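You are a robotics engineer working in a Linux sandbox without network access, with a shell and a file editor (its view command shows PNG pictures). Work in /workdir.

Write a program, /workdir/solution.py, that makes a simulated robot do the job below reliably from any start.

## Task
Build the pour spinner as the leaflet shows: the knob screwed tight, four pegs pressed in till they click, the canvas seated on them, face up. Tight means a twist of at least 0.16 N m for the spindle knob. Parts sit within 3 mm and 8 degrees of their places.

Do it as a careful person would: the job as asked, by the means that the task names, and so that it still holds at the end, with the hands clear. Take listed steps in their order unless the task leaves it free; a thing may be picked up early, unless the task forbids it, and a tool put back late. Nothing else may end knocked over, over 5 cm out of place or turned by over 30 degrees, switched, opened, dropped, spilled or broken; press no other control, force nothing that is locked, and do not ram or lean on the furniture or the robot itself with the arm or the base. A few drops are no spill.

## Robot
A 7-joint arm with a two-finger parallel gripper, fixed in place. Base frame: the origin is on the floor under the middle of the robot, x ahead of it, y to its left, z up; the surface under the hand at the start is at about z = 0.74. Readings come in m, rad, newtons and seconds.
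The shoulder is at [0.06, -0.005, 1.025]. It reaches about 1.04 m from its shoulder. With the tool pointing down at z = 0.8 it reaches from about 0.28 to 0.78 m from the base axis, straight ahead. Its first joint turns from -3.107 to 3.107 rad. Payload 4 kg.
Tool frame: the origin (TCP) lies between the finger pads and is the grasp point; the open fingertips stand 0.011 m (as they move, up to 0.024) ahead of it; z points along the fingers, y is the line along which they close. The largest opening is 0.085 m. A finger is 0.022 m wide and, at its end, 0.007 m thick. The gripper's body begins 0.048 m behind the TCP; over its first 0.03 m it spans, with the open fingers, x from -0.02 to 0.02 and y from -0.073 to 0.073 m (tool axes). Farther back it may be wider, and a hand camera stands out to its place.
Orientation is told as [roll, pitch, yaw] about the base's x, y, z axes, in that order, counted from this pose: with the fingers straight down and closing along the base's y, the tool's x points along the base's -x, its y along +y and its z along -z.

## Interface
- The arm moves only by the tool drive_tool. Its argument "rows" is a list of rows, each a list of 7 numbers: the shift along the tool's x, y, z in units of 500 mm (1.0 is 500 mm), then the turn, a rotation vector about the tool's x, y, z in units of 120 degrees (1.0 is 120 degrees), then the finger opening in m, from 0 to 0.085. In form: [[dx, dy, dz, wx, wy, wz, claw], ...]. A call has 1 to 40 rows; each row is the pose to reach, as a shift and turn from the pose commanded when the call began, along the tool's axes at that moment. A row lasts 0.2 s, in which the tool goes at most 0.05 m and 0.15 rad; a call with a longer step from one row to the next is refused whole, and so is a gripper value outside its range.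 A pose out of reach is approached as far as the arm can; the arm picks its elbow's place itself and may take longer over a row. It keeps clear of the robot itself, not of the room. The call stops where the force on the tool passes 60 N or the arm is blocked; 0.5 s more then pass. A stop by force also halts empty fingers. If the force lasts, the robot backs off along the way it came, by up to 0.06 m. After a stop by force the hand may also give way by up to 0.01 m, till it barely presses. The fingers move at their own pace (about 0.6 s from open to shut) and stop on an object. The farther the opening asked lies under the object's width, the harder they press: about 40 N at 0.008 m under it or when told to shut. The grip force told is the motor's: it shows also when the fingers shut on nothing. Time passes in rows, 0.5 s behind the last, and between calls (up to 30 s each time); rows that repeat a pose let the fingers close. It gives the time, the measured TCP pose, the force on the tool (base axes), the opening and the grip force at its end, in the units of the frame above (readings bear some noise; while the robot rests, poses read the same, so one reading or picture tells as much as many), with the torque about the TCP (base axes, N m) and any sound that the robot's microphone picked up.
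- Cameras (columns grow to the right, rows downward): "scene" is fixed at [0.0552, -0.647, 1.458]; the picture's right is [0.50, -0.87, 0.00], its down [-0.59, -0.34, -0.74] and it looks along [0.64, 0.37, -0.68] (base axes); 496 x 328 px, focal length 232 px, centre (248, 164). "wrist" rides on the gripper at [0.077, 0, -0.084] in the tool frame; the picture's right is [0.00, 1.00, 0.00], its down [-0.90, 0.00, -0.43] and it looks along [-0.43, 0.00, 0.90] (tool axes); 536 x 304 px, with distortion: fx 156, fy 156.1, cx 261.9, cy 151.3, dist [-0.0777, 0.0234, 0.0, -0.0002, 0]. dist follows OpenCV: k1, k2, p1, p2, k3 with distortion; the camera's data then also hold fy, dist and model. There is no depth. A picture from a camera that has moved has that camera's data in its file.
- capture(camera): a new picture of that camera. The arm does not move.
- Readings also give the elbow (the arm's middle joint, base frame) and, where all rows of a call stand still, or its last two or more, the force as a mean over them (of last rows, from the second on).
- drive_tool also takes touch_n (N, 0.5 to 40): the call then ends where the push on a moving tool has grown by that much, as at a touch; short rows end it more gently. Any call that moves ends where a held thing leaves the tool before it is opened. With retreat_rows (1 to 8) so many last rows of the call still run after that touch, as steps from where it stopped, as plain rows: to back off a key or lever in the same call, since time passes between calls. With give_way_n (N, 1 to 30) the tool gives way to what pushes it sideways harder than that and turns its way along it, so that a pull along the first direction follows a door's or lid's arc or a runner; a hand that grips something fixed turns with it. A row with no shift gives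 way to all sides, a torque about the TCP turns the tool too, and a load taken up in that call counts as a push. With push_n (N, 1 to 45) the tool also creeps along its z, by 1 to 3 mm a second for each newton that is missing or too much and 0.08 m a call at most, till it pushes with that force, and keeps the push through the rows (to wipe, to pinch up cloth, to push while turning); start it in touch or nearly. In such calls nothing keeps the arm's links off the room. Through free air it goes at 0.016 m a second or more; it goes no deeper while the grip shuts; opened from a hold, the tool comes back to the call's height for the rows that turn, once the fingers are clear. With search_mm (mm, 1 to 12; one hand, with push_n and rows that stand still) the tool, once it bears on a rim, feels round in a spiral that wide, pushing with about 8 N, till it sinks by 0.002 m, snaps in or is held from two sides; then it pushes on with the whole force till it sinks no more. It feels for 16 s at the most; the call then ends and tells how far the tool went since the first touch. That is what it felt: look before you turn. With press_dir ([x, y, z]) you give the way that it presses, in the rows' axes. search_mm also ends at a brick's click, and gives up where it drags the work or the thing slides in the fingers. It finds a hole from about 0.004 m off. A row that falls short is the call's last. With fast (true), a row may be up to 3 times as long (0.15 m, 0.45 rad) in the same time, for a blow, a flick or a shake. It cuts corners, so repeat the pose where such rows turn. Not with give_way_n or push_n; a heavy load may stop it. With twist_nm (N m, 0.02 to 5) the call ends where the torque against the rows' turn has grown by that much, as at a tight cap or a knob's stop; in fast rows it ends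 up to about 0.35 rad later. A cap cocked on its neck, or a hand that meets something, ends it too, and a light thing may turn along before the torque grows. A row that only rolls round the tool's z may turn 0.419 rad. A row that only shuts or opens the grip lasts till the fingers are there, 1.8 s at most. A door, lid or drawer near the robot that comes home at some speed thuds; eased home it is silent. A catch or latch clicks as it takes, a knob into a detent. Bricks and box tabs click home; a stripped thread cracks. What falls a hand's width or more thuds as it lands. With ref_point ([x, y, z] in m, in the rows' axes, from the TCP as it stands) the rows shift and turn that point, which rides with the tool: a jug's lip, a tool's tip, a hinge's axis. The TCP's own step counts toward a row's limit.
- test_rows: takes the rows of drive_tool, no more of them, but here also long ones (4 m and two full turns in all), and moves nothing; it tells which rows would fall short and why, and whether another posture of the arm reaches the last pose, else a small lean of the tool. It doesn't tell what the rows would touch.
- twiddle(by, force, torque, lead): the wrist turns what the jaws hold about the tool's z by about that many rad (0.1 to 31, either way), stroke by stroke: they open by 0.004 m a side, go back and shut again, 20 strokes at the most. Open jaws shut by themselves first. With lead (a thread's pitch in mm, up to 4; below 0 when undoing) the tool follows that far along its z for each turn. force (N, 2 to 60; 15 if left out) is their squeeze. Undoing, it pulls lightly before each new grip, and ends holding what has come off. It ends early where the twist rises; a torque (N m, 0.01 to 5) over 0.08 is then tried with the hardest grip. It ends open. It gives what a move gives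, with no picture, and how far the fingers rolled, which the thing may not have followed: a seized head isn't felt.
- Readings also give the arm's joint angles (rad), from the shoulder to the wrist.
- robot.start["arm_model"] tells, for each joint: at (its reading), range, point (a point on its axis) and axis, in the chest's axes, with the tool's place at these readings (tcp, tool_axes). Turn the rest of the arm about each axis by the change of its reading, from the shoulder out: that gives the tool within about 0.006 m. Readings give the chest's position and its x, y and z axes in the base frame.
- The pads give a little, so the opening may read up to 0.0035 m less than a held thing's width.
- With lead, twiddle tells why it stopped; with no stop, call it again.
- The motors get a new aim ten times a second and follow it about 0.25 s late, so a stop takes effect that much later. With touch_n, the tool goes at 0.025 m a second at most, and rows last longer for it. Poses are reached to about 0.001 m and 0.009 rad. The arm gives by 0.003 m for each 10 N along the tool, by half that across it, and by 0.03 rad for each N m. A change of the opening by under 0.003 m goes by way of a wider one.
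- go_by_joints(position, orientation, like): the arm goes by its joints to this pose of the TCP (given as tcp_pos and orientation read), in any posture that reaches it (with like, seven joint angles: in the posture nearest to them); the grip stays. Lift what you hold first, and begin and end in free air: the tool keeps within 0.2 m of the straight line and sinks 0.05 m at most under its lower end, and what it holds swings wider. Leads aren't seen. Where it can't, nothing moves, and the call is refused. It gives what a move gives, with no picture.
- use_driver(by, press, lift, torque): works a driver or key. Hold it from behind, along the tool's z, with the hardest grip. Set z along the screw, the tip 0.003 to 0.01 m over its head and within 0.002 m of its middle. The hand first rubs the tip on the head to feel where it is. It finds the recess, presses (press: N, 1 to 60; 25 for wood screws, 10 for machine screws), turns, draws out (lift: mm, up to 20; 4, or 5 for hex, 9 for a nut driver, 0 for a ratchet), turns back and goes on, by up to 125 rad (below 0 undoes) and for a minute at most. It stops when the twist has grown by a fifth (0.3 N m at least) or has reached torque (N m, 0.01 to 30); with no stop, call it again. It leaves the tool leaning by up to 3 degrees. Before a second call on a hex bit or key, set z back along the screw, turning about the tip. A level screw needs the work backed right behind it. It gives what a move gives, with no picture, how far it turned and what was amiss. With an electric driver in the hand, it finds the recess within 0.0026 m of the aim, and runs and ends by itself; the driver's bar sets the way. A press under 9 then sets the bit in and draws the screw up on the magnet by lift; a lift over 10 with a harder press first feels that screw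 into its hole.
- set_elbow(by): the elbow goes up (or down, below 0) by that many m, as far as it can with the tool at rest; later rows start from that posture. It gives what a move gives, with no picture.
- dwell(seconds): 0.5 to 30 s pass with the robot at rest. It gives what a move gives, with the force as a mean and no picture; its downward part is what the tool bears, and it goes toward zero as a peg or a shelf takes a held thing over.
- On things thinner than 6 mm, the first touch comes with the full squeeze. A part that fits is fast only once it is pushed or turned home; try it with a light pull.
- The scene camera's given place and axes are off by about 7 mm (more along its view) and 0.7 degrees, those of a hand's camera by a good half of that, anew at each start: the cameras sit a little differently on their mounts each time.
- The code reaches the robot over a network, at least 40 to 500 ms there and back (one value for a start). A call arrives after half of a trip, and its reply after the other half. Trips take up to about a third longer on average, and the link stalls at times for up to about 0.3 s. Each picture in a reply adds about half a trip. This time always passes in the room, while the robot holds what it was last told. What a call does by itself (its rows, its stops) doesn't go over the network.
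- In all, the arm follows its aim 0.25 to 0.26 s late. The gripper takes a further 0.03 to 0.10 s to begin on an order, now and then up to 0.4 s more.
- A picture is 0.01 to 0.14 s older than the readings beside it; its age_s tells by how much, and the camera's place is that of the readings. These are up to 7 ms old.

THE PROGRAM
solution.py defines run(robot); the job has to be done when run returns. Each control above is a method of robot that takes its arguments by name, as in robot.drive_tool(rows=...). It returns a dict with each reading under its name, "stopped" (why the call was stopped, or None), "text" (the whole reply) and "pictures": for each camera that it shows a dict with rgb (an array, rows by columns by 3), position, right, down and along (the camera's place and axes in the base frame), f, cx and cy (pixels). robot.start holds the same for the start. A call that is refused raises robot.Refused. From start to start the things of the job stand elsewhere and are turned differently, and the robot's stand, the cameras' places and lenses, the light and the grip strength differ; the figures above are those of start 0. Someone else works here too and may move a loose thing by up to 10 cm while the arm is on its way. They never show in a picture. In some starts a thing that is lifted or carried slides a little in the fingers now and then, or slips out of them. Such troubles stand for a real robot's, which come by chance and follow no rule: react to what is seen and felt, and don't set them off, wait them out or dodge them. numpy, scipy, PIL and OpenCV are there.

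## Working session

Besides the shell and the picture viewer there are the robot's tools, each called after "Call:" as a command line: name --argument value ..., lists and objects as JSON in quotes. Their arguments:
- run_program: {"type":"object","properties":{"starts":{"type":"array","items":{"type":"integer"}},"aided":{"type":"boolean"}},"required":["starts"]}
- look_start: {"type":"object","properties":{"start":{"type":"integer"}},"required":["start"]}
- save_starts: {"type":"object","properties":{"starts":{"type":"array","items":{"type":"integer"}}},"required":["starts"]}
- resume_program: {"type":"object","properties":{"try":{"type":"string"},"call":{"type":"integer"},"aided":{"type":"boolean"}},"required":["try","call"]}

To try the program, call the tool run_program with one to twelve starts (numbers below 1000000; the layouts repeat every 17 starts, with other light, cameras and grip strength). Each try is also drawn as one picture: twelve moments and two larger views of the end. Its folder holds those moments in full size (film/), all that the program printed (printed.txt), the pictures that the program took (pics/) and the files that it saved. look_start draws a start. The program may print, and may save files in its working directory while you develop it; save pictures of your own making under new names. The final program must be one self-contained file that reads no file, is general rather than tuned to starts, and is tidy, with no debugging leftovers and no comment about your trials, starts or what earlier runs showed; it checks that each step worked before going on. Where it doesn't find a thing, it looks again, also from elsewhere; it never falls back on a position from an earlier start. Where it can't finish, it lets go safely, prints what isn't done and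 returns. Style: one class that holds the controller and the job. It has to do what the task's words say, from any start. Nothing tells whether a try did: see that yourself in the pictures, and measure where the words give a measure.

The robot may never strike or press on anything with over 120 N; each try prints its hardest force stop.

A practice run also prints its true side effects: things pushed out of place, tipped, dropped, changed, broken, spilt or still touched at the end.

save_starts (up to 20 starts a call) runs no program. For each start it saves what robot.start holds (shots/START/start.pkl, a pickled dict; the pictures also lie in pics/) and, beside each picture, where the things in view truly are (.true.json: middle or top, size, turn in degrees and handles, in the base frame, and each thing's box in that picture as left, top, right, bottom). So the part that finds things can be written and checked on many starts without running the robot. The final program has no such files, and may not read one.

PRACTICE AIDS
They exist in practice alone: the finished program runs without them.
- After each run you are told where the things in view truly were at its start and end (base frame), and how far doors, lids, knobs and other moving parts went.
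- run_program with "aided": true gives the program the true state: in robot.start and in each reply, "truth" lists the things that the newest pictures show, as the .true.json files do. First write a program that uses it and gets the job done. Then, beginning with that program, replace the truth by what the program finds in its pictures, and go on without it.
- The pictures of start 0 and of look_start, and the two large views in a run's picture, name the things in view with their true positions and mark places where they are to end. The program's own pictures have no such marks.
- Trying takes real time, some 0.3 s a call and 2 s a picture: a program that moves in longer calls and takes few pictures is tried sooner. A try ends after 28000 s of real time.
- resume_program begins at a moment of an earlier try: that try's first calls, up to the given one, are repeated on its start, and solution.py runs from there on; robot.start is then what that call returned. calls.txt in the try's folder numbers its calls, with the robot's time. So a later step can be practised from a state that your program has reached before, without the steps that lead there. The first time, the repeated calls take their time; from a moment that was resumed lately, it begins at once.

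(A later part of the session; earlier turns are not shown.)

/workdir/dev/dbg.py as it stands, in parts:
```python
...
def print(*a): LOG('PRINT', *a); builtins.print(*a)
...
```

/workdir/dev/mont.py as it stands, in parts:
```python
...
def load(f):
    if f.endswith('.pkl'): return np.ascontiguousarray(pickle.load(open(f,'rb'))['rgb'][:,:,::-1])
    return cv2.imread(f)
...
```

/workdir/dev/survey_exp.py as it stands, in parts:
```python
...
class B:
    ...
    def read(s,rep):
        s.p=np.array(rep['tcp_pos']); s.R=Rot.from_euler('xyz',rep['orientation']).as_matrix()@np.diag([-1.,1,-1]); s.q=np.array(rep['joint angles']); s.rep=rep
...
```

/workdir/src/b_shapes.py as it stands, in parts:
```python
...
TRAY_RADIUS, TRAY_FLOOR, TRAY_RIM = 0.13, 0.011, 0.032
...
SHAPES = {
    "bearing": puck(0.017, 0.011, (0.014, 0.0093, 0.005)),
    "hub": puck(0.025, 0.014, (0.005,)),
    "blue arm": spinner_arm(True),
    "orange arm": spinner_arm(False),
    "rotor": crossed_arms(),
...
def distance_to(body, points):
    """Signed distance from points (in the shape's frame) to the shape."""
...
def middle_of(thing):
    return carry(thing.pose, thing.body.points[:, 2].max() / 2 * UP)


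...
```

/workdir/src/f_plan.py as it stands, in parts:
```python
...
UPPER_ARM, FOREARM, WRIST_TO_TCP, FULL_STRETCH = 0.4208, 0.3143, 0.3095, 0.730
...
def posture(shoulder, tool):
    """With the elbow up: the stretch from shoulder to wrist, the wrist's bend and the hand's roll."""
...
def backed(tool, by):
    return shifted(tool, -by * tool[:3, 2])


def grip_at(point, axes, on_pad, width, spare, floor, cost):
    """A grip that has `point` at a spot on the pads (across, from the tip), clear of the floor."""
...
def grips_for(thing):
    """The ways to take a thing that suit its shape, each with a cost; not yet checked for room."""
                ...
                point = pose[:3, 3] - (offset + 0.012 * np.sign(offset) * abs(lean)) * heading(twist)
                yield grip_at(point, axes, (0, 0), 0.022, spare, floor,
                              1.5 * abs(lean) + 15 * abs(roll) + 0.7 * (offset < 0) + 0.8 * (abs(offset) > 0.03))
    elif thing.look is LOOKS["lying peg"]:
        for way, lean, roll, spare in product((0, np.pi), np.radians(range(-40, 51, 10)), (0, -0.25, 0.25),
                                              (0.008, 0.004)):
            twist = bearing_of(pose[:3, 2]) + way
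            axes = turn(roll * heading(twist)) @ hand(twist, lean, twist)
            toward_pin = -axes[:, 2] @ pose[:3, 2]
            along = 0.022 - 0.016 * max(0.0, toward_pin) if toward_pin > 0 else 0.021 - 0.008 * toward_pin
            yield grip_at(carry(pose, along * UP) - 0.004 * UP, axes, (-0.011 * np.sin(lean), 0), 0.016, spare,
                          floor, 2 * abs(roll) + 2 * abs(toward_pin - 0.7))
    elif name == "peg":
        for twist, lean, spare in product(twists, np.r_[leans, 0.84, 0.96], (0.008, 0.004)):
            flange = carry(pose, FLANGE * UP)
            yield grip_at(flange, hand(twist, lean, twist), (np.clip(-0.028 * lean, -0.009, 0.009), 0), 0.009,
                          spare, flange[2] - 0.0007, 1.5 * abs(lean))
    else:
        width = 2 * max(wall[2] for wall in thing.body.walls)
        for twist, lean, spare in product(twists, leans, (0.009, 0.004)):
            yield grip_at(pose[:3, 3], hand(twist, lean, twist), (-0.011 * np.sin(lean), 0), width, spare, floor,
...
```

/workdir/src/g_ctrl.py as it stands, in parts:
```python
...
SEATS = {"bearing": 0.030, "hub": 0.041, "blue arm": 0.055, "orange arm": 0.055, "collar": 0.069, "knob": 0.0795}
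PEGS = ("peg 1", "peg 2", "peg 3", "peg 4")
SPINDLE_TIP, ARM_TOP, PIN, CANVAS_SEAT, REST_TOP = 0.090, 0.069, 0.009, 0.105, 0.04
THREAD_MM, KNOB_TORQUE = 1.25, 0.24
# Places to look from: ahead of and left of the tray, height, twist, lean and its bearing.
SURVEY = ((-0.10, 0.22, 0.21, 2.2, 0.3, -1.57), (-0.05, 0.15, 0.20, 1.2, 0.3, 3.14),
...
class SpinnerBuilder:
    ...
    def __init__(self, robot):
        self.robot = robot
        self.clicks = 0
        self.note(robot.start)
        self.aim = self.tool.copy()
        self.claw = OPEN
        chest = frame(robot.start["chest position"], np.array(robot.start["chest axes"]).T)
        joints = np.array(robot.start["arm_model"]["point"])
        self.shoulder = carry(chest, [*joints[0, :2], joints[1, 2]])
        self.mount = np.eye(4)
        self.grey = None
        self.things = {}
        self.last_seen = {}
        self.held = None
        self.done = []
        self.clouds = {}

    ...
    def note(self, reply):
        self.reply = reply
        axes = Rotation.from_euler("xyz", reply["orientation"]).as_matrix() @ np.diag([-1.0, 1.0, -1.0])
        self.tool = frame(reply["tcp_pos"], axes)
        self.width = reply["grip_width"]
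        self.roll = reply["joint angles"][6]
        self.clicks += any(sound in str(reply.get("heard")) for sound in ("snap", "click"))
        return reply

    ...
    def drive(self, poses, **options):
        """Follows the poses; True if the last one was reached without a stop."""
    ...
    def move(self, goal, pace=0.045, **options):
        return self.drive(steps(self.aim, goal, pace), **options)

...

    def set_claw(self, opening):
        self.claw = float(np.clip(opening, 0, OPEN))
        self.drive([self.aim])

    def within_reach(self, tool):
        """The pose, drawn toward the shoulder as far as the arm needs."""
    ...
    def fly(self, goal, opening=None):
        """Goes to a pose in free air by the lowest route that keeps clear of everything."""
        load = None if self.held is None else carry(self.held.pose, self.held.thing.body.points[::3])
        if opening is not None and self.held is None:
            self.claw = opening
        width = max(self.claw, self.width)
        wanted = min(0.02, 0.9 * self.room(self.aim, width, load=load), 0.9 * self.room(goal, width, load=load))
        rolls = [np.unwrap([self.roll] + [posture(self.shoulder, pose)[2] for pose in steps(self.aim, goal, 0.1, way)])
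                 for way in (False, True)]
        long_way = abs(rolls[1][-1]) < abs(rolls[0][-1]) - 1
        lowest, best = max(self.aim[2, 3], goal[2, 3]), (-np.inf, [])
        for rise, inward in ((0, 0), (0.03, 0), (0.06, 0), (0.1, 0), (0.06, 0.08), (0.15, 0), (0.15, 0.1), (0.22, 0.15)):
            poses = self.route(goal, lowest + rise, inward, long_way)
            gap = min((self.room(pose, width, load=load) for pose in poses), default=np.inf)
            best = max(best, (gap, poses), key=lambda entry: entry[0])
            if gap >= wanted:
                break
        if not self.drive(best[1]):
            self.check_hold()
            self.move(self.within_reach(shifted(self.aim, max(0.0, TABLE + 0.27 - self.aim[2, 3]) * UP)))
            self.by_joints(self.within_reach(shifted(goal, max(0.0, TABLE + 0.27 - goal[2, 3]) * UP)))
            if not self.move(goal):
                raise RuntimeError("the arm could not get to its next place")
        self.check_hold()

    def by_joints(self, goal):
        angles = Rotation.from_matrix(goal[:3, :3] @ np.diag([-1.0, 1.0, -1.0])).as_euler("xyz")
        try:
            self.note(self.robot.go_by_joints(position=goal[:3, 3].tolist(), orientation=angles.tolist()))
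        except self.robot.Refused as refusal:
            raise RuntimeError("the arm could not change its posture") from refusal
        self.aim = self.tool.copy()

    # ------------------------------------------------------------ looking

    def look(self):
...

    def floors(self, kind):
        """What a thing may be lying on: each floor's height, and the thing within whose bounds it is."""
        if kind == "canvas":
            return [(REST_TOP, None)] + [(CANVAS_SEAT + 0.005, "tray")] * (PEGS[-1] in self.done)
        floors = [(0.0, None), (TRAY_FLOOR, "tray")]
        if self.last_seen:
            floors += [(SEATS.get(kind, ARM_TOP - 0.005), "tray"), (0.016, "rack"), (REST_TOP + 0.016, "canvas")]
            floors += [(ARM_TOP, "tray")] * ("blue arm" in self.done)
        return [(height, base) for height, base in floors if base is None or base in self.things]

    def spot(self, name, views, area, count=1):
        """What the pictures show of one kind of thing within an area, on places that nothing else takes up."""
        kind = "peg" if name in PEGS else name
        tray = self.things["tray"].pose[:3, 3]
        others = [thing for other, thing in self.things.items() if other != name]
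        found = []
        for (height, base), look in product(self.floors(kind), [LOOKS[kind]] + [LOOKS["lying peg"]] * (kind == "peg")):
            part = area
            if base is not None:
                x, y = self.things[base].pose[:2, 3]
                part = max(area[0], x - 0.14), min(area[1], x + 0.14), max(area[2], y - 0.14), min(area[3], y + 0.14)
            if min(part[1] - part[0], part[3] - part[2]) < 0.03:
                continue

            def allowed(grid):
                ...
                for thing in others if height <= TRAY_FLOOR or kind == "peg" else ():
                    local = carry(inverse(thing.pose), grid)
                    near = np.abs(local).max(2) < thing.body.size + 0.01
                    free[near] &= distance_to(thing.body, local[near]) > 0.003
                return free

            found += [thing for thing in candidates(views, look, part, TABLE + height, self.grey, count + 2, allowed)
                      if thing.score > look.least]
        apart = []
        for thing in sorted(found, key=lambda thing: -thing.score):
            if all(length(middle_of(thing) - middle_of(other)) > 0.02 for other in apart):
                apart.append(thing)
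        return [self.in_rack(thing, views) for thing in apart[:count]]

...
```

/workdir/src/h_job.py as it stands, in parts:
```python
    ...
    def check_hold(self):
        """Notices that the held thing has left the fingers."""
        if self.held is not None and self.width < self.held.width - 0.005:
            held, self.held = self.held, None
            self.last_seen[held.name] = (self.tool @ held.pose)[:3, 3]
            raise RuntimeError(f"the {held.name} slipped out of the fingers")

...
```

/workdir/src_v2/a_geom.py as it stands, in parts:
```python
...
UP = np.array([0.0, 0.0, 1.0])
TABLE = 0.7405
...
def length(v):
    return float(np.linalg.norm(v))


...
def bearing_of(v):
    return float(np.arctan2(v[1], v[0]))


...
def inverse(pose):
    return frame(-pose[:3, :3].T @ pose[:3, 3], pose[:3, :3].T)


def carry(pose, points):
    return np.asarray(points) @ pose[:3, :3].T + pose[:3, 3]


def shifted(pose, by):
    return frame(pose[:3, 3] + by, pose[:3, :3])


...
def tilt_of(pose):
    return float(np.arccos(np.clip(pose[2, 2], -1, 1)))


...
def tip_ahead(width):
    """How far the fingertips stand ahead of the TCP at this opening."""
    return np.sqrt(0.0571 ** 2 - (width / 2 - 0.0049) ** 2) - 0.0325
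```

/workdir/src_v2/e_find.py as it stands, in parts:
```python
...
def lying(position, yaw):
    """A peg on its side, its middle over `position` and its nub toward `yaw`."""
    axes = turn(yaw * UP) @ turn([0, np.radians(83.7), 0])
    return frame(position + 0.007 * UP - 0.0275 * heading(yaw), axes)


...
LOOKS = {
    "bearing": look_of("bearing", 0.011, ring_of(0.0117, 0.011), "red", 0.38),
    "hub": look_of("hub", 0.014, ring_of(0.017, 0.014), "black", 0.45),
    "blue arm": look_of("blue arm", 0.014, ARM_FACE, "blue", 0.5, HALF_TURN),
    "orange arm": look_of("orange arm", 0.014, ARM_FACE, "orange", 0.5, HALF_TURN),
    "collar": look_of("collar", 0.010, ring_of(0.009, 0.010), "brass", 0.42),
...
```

```bash
cd /workdir; python - <<'E'
import json,glob
d=json.load(open(glob.glob('shots/0/**/*scene*.true.json',recursive=True)[0]))
print(d.keys())
for t in d[list(d.keys())[-1]] if isinstance(d[list(d.keys())[-1]],list) else []:
    if 'canvas' in t['name']: print(t)
E
dev/res 017_start128 38 /tmp/go.py
```

```text
dict_keys(['time_s', 'things'])
{'name': 'square canvas', 'centre': [0.719, -0.624, 0.788], 'size': [0.15, 0.15, 0.016], 'yaw': -89.0, 'tilt': 0, 'foot_top_z': [0.78, 0.796], 'box': [302, 167, 352, 210]}
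{'name': 'canvas peg', 'centre': [0.486, -0.575, 0.767], 'size': [0.024, 0.024, 0.055], 'yaw': -162.0, 'tilt': 0, 'foot_top_z': [0.74, 0.795], 'box': [289, 225, 297, 236]}
{'name': 'canvas peg', 'centre': [0.371, -0.54, 0.75], 'size': [0.024, 0.024, 0.055], 'yaw': 111.0, 'tilt': 83, 'foot_top_z': [0.732, 0.768], 'box': [263, 249, 273, 266]}
{'name': 'canvas peg', 'centre': [0.388, -0.355, 0.767], 'size': [0.024, 0.024, 0.055], 'yaw': 135.0, 'tilt': 0, 'foot_top_z': [0.74, 0.795], 'box': [217, 219, 224, 230]}
{'name': 'canvas peg', 'centre': [0.451, -0.349, 0.767], 'size': [0.024, 0.024, 0.055], 'yaw': -141.0, 'tilt': 0, 'foot_top_z': [0.74, 0.795], 'box': [226, 205, 233, 216]}
1589 solution.py
call 248
```

Call:
resume_program --try "017_start128" --call 248 --aided true

```text
start 128: the program ran to its end; ended at 833 s after 147 calls; force stops 0; side effects: spin canvas is still touched; picture: runs/024_start128/film.png
truly, at the start (base frame, m): ball bearing middle [0.394, -0.194, 0.745], turned -40.0 degrees; hub disc middle [0.571, 0.075, 0.747], turned -136.0 degrees; blue spinner arm middle [0.587, -0.095, 0.747], turned -3.0 degrees; orange spinner arm middle [0.385, 0.007, 0.747], turned 81.0 degrees; square canvas middle [0.598, -0.578, 0.788], turned -79.0 degrees; canvas peg middle [0.408, -0.544, 0.767], turned -18.0 degrees; canvas peg middle [0.448, -0.193, 0.767], turned 86.0 degrees; canvas peg middle [0.353, -0.39, 0.767], turned 64.0 degrees; canvas peg middle [0.729, -0.528, 0.767], turned -147.0 degrees; spindle knob middle [0.593, -0.003, 0.749], turned 165.0 degrees
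truly, at the end (base frame, m): ball bearing middle [0.621, -0.27, 0.775], turned -44.0 degrees; hub disc middle [0.621, -0.27, 0.788], turned 171.0 degrees; brass collar middle [0.621, -0.27, 0.814], turned 43.0 degrees; blue spinner arm middle [0.621, -0.27, 0.802], turned -102.0 degrees; orange spinner arm middle [0.621, -0.27, 0.802], turned -13.0 degrees; square canvas middle [0.618, -0.269, 0.865], turned -147.0 degrees; canvas peg middle [0.661, -0.335, 0.76], turned 170.0 degrees; canvas peg middle [0.581, -0.198, 0.76], turned 105.0 degrees; canvas peg middle [0.698, -0.242, 0.76], turned -105.0 degrees; spindle knob middle [0.621, -0.27, 0.828], turned 140.0 degrees; spinner base middle [0.621, -0.27, 0.785], turned -90.0 degrees; pour spinner leaflet middle [0.892, -0.332, 0.873], turned -91.0 degrees; peg rack middle [0.606, -0.46, 0.748], turned -90.0 degrees; blue squeeze bottle middle [0.906, 0.09, 0.819], turned -90.0 degrees; canvas rest middle [0.598, -0.578, 0.76], turned -79.0 degrees; yellow squeeze bottle middle [0.926, 0.17, 0.819], turned -90.0 degrees
```

```bash
cd /workdir; cat runs/024_start128/log.txt | grep -v '^    #' | cut -c1-250 | head -60
```

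```text
  look v1 #2 
  spindle sup 0.65/804 [ 0.6207 -0.2695] tray true [0.621, -0.27, 0.785] err [-0.3  0.5  0. ] tilt 0.0/0 
  rotor True sup 0.84/789 yaw 77.6 blue arm true [0.621, -0.27, 0.802] err [-0.9  0.7  0. ] tilt 0.6/0 yawerr -0.4 
  grip canvas direct True cost 1.93 lean 83 open 0.041 posture [0.45 1.39 1.36] 
  look v3 #5 
  confirm True sup 0.82/276 canvas true [0.598, -0.578, 0.788] err [-0.2  1.1 -0. ] tilt 0.0/0 yawerr -0.1 
  touch False 
seat [ 0.6207 -0.2695  0.8455] -57.38496343258201 tool z [-0.0987 -0.9951 -0.0048]
  look v4 #16 canvas true [0.618, -0.268, 0.882] err [2.7 0.  1.2] tilt 0.4/1 yawerr -0.2 
  touch False z 0.1007 
  look v6 #23 canvas true [0.619, -0.27, 0.844] err [1.8 0.3 0.9] tilt 0.2/1 yawerr -0.3 
OFF (0, 0) z 0.0969 F [-0.2  0.4 -1.9] M [ 0.   -0.02  0.  ] at [-46. 133.] [([0.619, -0.27, 0.844], 1), ([0.621, -0.27, 0.785], 0)] [0.11, -0.08, -0.98]
  touch False z 0.1001 
  look v7 #31 canvas true [0.62, -0.272, 0.844] err [2.3 0.3 0.8] tilt 0.2/1 yawerr -0.2 
OFF (2, 0) z 0.0968 F [ 0.1 -0.6  0.8] M [ 0.02 -0.01  0.01] at [-94. 101.] [([0.62, -0.272, 0.844], 1), ([0.621, -0.27, 0.785], 0)] [0.02, 0.05, -0.76]
  touch False z 0.1003 
  look v8 #38 canvas true [0.62, -0.272, 0.845] err [ 2.4 -0.5  0.3] tilt 0.2/1 yawerr 0.4 
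OFF (4, 0) z 0.0973 F [-0.6 -0.4  0.2] M [0.   0.02 0.  ] at [-115.   21.] [([0.62, -0.272, 0.845], 1), ([0.621, -0.27, 0.785], 0)] [0.08, 0.09, -0.79]
  touch False z 0.0999 
  look v9 #45 canvas true [0.622, -0.274, 0.844] err [ 2.3 -0.3  1. ] tilt 0.1/1 yawerr -0.1 
OFF (6, 0) z 0.097 F [-1.  -0.4 -0.2] M [0.01 0.03 0.  ] at [-159.   11.] [([0.622, -0.274, 0.844], 1), ([0.621, -0.27, 0.785], 0)] [0.28, -0.02, -0.9]
  touch False z 0.1000 
  look v10 #53 canvas true [0.618, -0.268, 0.844] err [ 2.4 -0.   0.4] tilt 0.3/1 yawerr -0.1 
OFF (-2, 0) z 0.0964 F [ 0.3  0.2 -1.3] M [ 0.    0.   -0.01] at [-84.  77.] [([0.618, -0.268, 0.844], 1), ([0.621, -0.27, 0.785], 0)] [-0.14, -0.06, -0.71]
  touch False z 0.0992 
  look v11 #60 canvas true [0.617, -0.266, 0.844] err [ 1.7 -0.   0.8] tilt 0.2/1 yawerr -0.5 
OFF (-4, 0) z 0.0968 F [-1.1  0.4 -0.3] M [ 0.02 -0.03 -0.02] at [-88. 198.] [([0.617, -0.266, 0.844], 1), ([0.621, -0.27, 0.785], 0)] [0.2, -0.1, -0.66]
  touch False z 0.0997 
  look v12 #67 canvas true [0.616, -0.264, 0.844] err [ 1.9 -0.1  0.7] tilt 0.1/1 yawerr -0.3 
OFF (-6, 0) z 0.0967 F [-0.6  1.4  0.5] M [ 0.04 -0.03  0.01] at [-124.  171.] [([0.616, -0.264, 0.844], 1), ([0.621, -0.27, 0.785], 0)] [0.2, -0.11, -0.97]
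  touch False z 0.0999 
  look v13 #74 canvas true [0.62, -0.268, 0.844] err [ 2.3 -0.1  0.9] tilt 0.1/1 yawerr -0.3 
OFF (0, 2) z 0.0969 F [0.1 0.  0.6] M [-0.04  0.02 -0.03] at [-45.  15.] [([0.62, -0.268, 0.844], 1), ([0.621, -0.27, 0.785], 0)] [0.13, 0.0, -0.67]
  touch False z 0.0996 
  look v14 #81 canvas true [0.623, -0.268, 0.844] err [2.1 0.6 1. ] tilt 0.1/1 yawerr -0.3 
OFF (0, 4) z 0.097 F [ 0.1 -0.9  0.1] M [ 0.01  0.04 -0.03] at [-182.  -13.] [([0.623, -0.268, 0.844], 1), ([0.621, -0.27, 0.785], 0)] [0.11, -0.12, -0.98]
  touch False z 0.0997 
  look v15 #88 canvas true [0.624, -0.266, 0.844] err [ 2.6 -0.1  1. ] tilt 0.2/1 yawerr -0.2 
OFF (0, 6) z 0.097 F [-0.2  0.5 -1.2] M [-0.03 -0.05  0.  ] at [ 92. 170.] [([0.624, -0.266, 0.844], 1), ([0.621, -0.27, 0.785], 0)] [0.08, 0.22, -0.62]
  touch False z 0.0994 
  look v16 #95 canvas true [0.617, -0.27, 0.844] err [ 1.7 -0.5  0.7] tilt 0.2/1 yawerr -0.6 
OFF (0, -2) z 0.0967 F [ 0.5 -0.9 -0.3] M [ 0.01 -0.02 -0.02] at [-75. 149.] [([0.617, -0.27, 0.844], 1), ([0.621, -0.27, 0.785], 0)] [0.04, 0.02, -0.93]
  touch False z 0.1005 
  look v17 #102 canvas true [0.615, -0.272, 0.844] err [ 2.5 -0.4  1.1] tilt 0.1/1 yawerr -0.1 
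OFF (0, -4) z 0.0971 F [-0.6  0.4 -0.8] M [-0.04  0.04 -0.01] at [ -42. -112.] [([0.615, -0.272, 0.844], 1), ([0.621, -0.27, 0.785], 0)] [0.01, -0.1, -0.73]
  touch False z 0.0997 
  look v18 #109 canvas true [0.614, -0.273, 0.844] err [1.7 0.5 0.9] tilt 0.2/1 yawerr 0.4 
OFF (0, -6) z 0.0969 F [ 0.3 -2.4 -0.5] M [-0.01  0.02 -0.02] at [-90.  -3.] [([0.614, -0.273, 0.844], 1), ([0.621, -0.27, 0.785], 0)] [-0.13, 0.14, -0.71]
  touch False z 0.0996 
  look v19 #116 canvas true [0.625, -0.271, 0.843] err [ 1.9 -0.1  1.6] tilt 0.0/1 yawerr -0.3 
OFF (4, 4) z 0.0966 F [-1.4  0.5 -0.3] M [ 0.02  0.01 -0.05] at [-152.   89.] [([0.625, -0.271, 0.843], 1), ([0.621, -0.27, 0.785], 0)] [-0.23, 0.09, -0.74]
  touch False z 0.0992 
  look v20 #124 canvas true [0.613, -0.268, 0.843] err [ 2.4 -0.2  1.4] tilt 0.1/1 yawerr -0.4 
OFF (-4, -4) z 0.0964 F [-0.7 -1.1  0.4] M [0.01 0.04 0.  ] at [-161.    2.] [([0.613, -0.268, 0.843], 1), ([0.621, -0.27, 0.785], 0)] [-0.01, 0.17, -0.73]
  touch False z 0.1006 
  look v21 #131 canvas true [0.617, -0.274, 0.845] err [ 2.4 -0.4  1.2] tilt 0.5/1 yawerr 0.2 
OFF (4, -4) z 0.0982 F [ 0.1  0.9 -1.4] M [-0.01  0.   -0.01] at [-50.  56.] [([0.617, -0.274, 0.845], 1), ([0.621, -0.27, 0.785], 0)] [-0.01, -0.06, -0.74]
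  touch False z 0.1000 
  look v22 #139 canvas true [0.62, -0.264, 0.844] err [2.3 0.1 1.3] tilt 0.2/1 yawerr -0.3 
OFF (-4, 4) z 0.0973 F [ 0.8 -0.3  0.1] M [0.03 0.03 0.03] at [-225.   51.] [([0.62, -0.264, 0.844], 1), ([0.621, -0.27, 0.785], 0)] [0.14, -0.05, -0.77]
```

View /workdir/runs/024_start128/film.png

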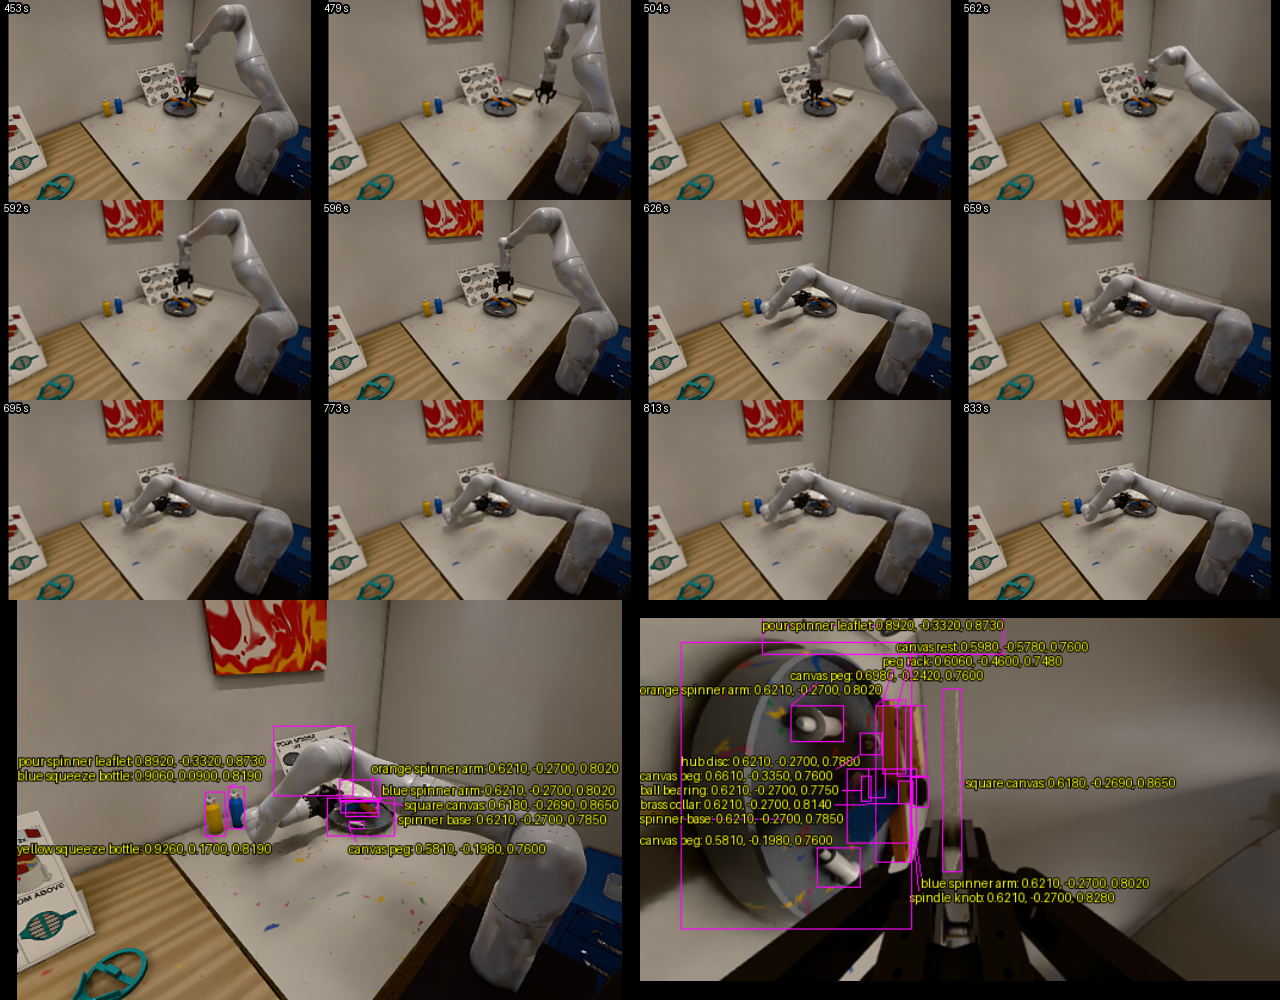

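```bash
cd /workdir; cp -r src src_v3; cat /tmp/ih.py | head -60; python - <<'E'
import re
p='/workdir/src/g_ctrl.py'; s=open(p).read()
s=s.replace('''    def set_claw(self, opening):''','''    def feel_in(self, force):
        """Bears down and feels round for the hole; True if the held thing sank or is held from two sides."""
        self.drive([self.aim] * 2, push_n=force, search_mm=3, press_dir=(self.aim[:3, :3].T @ -UP).tolist())
        self.check_hold()
        return "sank" in (self.reply["stopped"] or "")

    def rise(self, by, pace=0.02):
        self.move(self.within_reach(shifted(self.aim, max(0.0, by) * UP)), pace)

    def set_claw(self, opening):''')
s=s.replace('''            self.move(self.within_reach(shifted(self.aim, max(0.0, TABLE + 0.27 - self.aim[2, 3]) * UP)))
            self.by_joints(self.within_reach(shifted(goal, max(0.0, TABLE + 0.27 - goal[2, 3]) * UP)))
            if not self.move(goal):
                raise RuntimeError("the arm could not get to its next place")
''','''            self.by_joints(goal)
            if not self.move(goal):
                raise RuntimeError("the arm could not get to its next place")
''')
s=s.replace('''    def by_joints(self, goal):
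        angles = Rotation.from_matrix(goal[:3, :3] @ np.diag([-1.0, 1.0, -1.0])).as_euler("xyz")
        try:
            self.note(self.robot.go_by_joints(position=goal[:3, 3].tolist(), orientation=angles.tolist()))
''','''    def by_joints(self, goal):
        """Rises and goes, high over the goal, into the usual posture: elbow up, wrist bent forward."""
        self.rise(SAFE_HEIGHT - self.aim[2, 3], 0.04)
        goal = self.within_reach(shifted(goal, max(0.0, SAFE_HEIGHT - goal[2, 3]) * UP))
        angles = Rotation.from_matrix(goal[:3, :3] @ TOOL_AXES).as_euler("xyz")
        outward = bearing_of(backed(goal, WRIST_TO_TCP)[:3, 3] - self.shoulder)
        like = [outward, 0.6, 0.0, 1.3, 0.0, *posture(self.shoulder, goal)[1:]]
        try:
            self.note(self.robot.go_by_joints(position=goal[:3, 3].tolist(), orientation=angles.tolist(), like=like))
''')
s=s.replace('''.as_matrix() @ np.diag([-1.0, 1.0, -1.0])''','''.as_matrix() @ TOOL_AXES''')
s=s.replace('''THREAD_MM, KNOB_TORQUE = 1.25, 0.24
''','''THREAD_MM, KNOB_TORQUE, LEAST_SCREWING = 1.25, 0.24, 22.0
SAFE_HEIGHT = TABLE + 0.28
TOOL_AXES = np.diag([-1.0, 1.0, -1.0])
''')
s=s.replace('''    def floors(self, kind):
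        """What a thing may be lying on: each floor's height, and the thing within whose bounds it is."""
        if kind == "canvas":
            return [(REST_TOP, None)] + [(CANVAS_SEAT + 0.005, "tray")] * (PEGS[-1] in self.done)
        floors = [(0.0, None), (TRAY_FLOOR, "tray")]
        if self.last_seen:
            floors += [(SEATS.get(kind, ARM_TOP - 0.005), "tray"), (0.016, "rack"), (REST_TOP + 0.016, "canvas")]
''','''    def floors(self, name):
        """What a thing may be lying on: each floor's height, and the thing within whose bounds it is."""
        if name == "canvas":
            return [(REST_TOP, None)] + [(CANVAS_SEAT + 0.005, "tray")] * (name in self.handled)
        floors = [(0.0, None), (TRAY_FLOOR, "tray")]
        if name in self.handled:
            floors += [(SEATS.get(name, ARM_TOP - 0.005), "tray"), (0.016, "rack"), (REST_TOP + 0.016, "canvas")]
''')
s=s.replace('product(self.floors(kind),','product(self.floors(name),')
s=s.replace('''        self.last_seen = {}
''','''        self.last_seen = {}
        self.handled = set()
''')
s=s.replace('''        apart = []
        for thing in sorted(found, key=lambda thing: -thing.score):
            if all(length(middle_of(thing) - middle_of(other)) > 0.02 for other in apart):
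                apart.append(thing)
''','''        apart, twins = [], [thing for thing in others if thing.body is SHAPES[kind]]
        for thing in sorted(found, key=lambda thing: -thing.score):
            if all(length(middle_of(thing) - middle_of(other)) > 0.02 for other in apart + twins):
                apart.append(thing)
''')
open(p,'w').write(s)

p='/workdir/src/f_plan.py'; s=open(p).read()
old=s[s.index('            toward_pin = -axes'):s.index('    elif name == "peg":')]
s=s.replace(old,'''            toward_pin = -axes[:, 2] @ pose[:3, 2]
            along = 0.022 if abs(toward_pin) > 0.3 else 0.02
            yield grip_at(carry(pose, along * UP) - 0.008 * UP, axes, (-0.011 * np.clip(3 * lean, -1, 1), 0), 0.016,
                          spare, floor, 2 * abs(roll) + 2 * abs(toward_pin - 0.7))
''')
open(p,'w').write(s)
E
cat > /tmp/t.py <<'E'
exec(open('/workdir/dev/lib.py').read())
t=Record(body=SHAPES['peg'],look=LOOKS['lying peg'],pose=lying(np.array([0.45,0,TABLE]),np.pi),floor=TABLE)
for g in grips_for(t):
    if g.askew or g.opening<0.03: continue
    T=inverse(t.pose)@g.tool; tip=tip_ahead(0.016)
    c=carry(T,[(-0.011,0,tip),(0.011,0,tip)])
    pad=carry(T,np.array([(x,0.008,tip-z) for x in np.linspace(-.011,.011,45) for z in np.linspace(0,.038,77)]))
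    d=distance_to(SHAPES['peg'],pad)
    line=pad[(abs(pad[:,0])<0.0003)][:,2]
    print(f'lean {np.degrees(tilt_of(-g.tool)):.0f} to pin {-T[2,2]:.2f} cam up {g.tool[2,0]:.2f} corners z {(c[:,2]*1000).round(1)} x {(c[:,0]*1000).round(1)} line {line.min()*1000:.0f}..{line.max()*1000:.0f} dmin {d.min()*1000:.1f} cost {g.cost:.2f}')
E
python /tmp/t.py
```

```text
exec(open('/workdir/dev/lib.py').read())
import re
def cases(runs):
    for run in runs:
        d,calls=load_run(run); L=open(d+'/log.txt').read().split('\n')
        for i,l in enumerate(L):
            if l.startswith('  prior'):
                v=int(re.search(r'look v(\d+)',L[i-1]).group(1))
                st=pickle.load(open(f'{d}/v{v:03d}.pkl','rb'))
                view=mounted(make_view(calls[st['call']][2]['pictures']['wrist'],st['tool'],st['width']),st['mount'])
                yield run,v,view,st
def err(st,kind,pose):
    h=SHAPES[kind].points[:,2].max(); c=carry(pose,h/2*UP)
    t=min([t for t in st['truth'] if NAMES.get(t['name'])==kind],key=lambda t: length(np.array(t['centre'])-c))
    return (c-t['centre']-0.0005*UP)*1000,t['tilt']
if __name__=='__main__':
  for run,v,view,st in cases(['017_start120','017_start121','017_start126','017_start128']):
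    name,hp=st['held']; kind='peg' if name.startswith('peg') else name; tool=st['tool']
    pivot=carry(inverse(hp),(0,0,tip_ahead(st['width'])-0.008))
    out=f'{run[-3:]} v{v:02d} {name:10s} lean {np.degrees(tilt_of(-tool)):2.0f} '
    e,tt=err(st,kind,tool@hp); out+=f'T{tt:2.0f} prior {e.round(1)}'
    ax=np.array([unit(np.cross(tool[:3,1],-UP)),tool[:3,1],-UP]).T
    for slack,axes in (((0.003,0.0005,0.001,0.005,0.02,0.005),tool[:3,:3]),((0.0001,0.0005,0.004,0.005,0.1,0.005),ax),((0.0003,0.0005,0.004,0.005,0.05,0.005),ax)):
        r=fit([view],SHAPES[kind],tool@hp,slack,reaches=(6,4,3,2,1.5,1.5),about=pivot,axes=axes)
        out+=f' | {err(st,kind,r.pose)[0].round(1)} t{np.degrees(tilt_of(r.pose)):.1f} s{r.support:.2f}'
    print(out)
lean 40 to pin 0.72 cam up -0.64 corners z [ 5.9 21.1] x [-8.   7.9] line 14..29 dmin 0.0 cost 0.05
lean 30 to pin 0.59 cam up -0.50 corners z [ 3.4 21.1] x [-5.2  7.9] line 10..27 dmin 0.0 cost 0.22
lean 20 to pin 0.44 cam up -0.34 corners z [ 1.4 21.1] x [-1.9  7.9] line 5..25 dmin 0.0 cost 0.51
lean 10 to pin 0.28 cam up -0.17 corners z [ 3.2 24.3] x [2.  8.2] line 4..27 dmin 0.0 cost 0.84
lean 0 to pin 0.11 cam up 0.00 corners z [ 8.2 30.1] x [6.4 8.9] line 9..31 dmin 0.0 cost 1.18
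lean 10 to pin -0.06 cam up 0.17 corners z [14. 36.] x [7.1 5.7] line 14..36 dmin 0.0 cost 1.53
lean 20 to pin -0.24 cam up 0.34 corners z [19.2 40.5] x [7.6 2.4] line 17..40 dmin -1.8 cost 1.87
lean 30 to pin -0.40 cam up 0.50 corners z [21.1 41.3] x [ 7.9 -1. ] line 18..39 dmin -2.3 cost 2.20
lean 40 to pin -0.55 cam up 0.64 corners z [21.1 39.4] x [ 7.9 -4.3] line 16..33 dmin -0.4 cost 2.51
lean 50 to pin -0.69 cam up 0.77 corners z [21.1 37. ] x [ 7.9 -7.3] line 14..29 dmin 0.0 cost 2.78
lean 40 to pin -0.55 cam up -0.64 corners z [39.4 21.1] x [-4.3  7.9] line 16..33 dmin -0.4 cost 2.51
lean 30 to pin -0.40 cam up -0.50 corners z [41.3 21.1] x [-1.   7.9] line 18..39 dmin -2.3 cost 2.20
lean 20 to pin -0.24 cam up -0.34 corners z [40.5 19.2] x [2.4 7.6] line 17..40 dmin -1.8 cost 1.87
lean 10 to pin -0.06 cam up -0.17 corners z [36. 14.] x [5.7 7.1] line 14..36 dmin 0.0 cost 1.53
lean 0 to pin 0.11 cam up 0.00 corners z [30.1  8.2] x [8.9 6.4] line 9..31 dmin 0.0 cost 1.18
lean 10 to pin 0.28 cam up 0.17 corners z [24.3  3.2] x [8.2 2. ] line 4..27 dmin 0.0 cost 0.84
lean 20 to pin 0.44 cam up 0.34 corners z [21.1  1.4] x [ 7.9 -1.9] line 5..25 dmin 0.0 cost 0.51
lean 30 to pin 0.59 cam up 0.50 corners z [21.1  3.4] x [ 7.9 -5.2] line 10..27 dmin 0.0 cost 0.22
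lean 40 to pin 0.72 cam up 0.64 corners z [21.1  5.9] x [ 7.9 -8. ] line 14..29 dmin 0.0 cost 0.05
lean 50 to pin 0.83 cam up 0.77 corners z [21.1  8.9] x [  7.9 -10.4] line 16..33 dmin -0.7 cost 0.26
```

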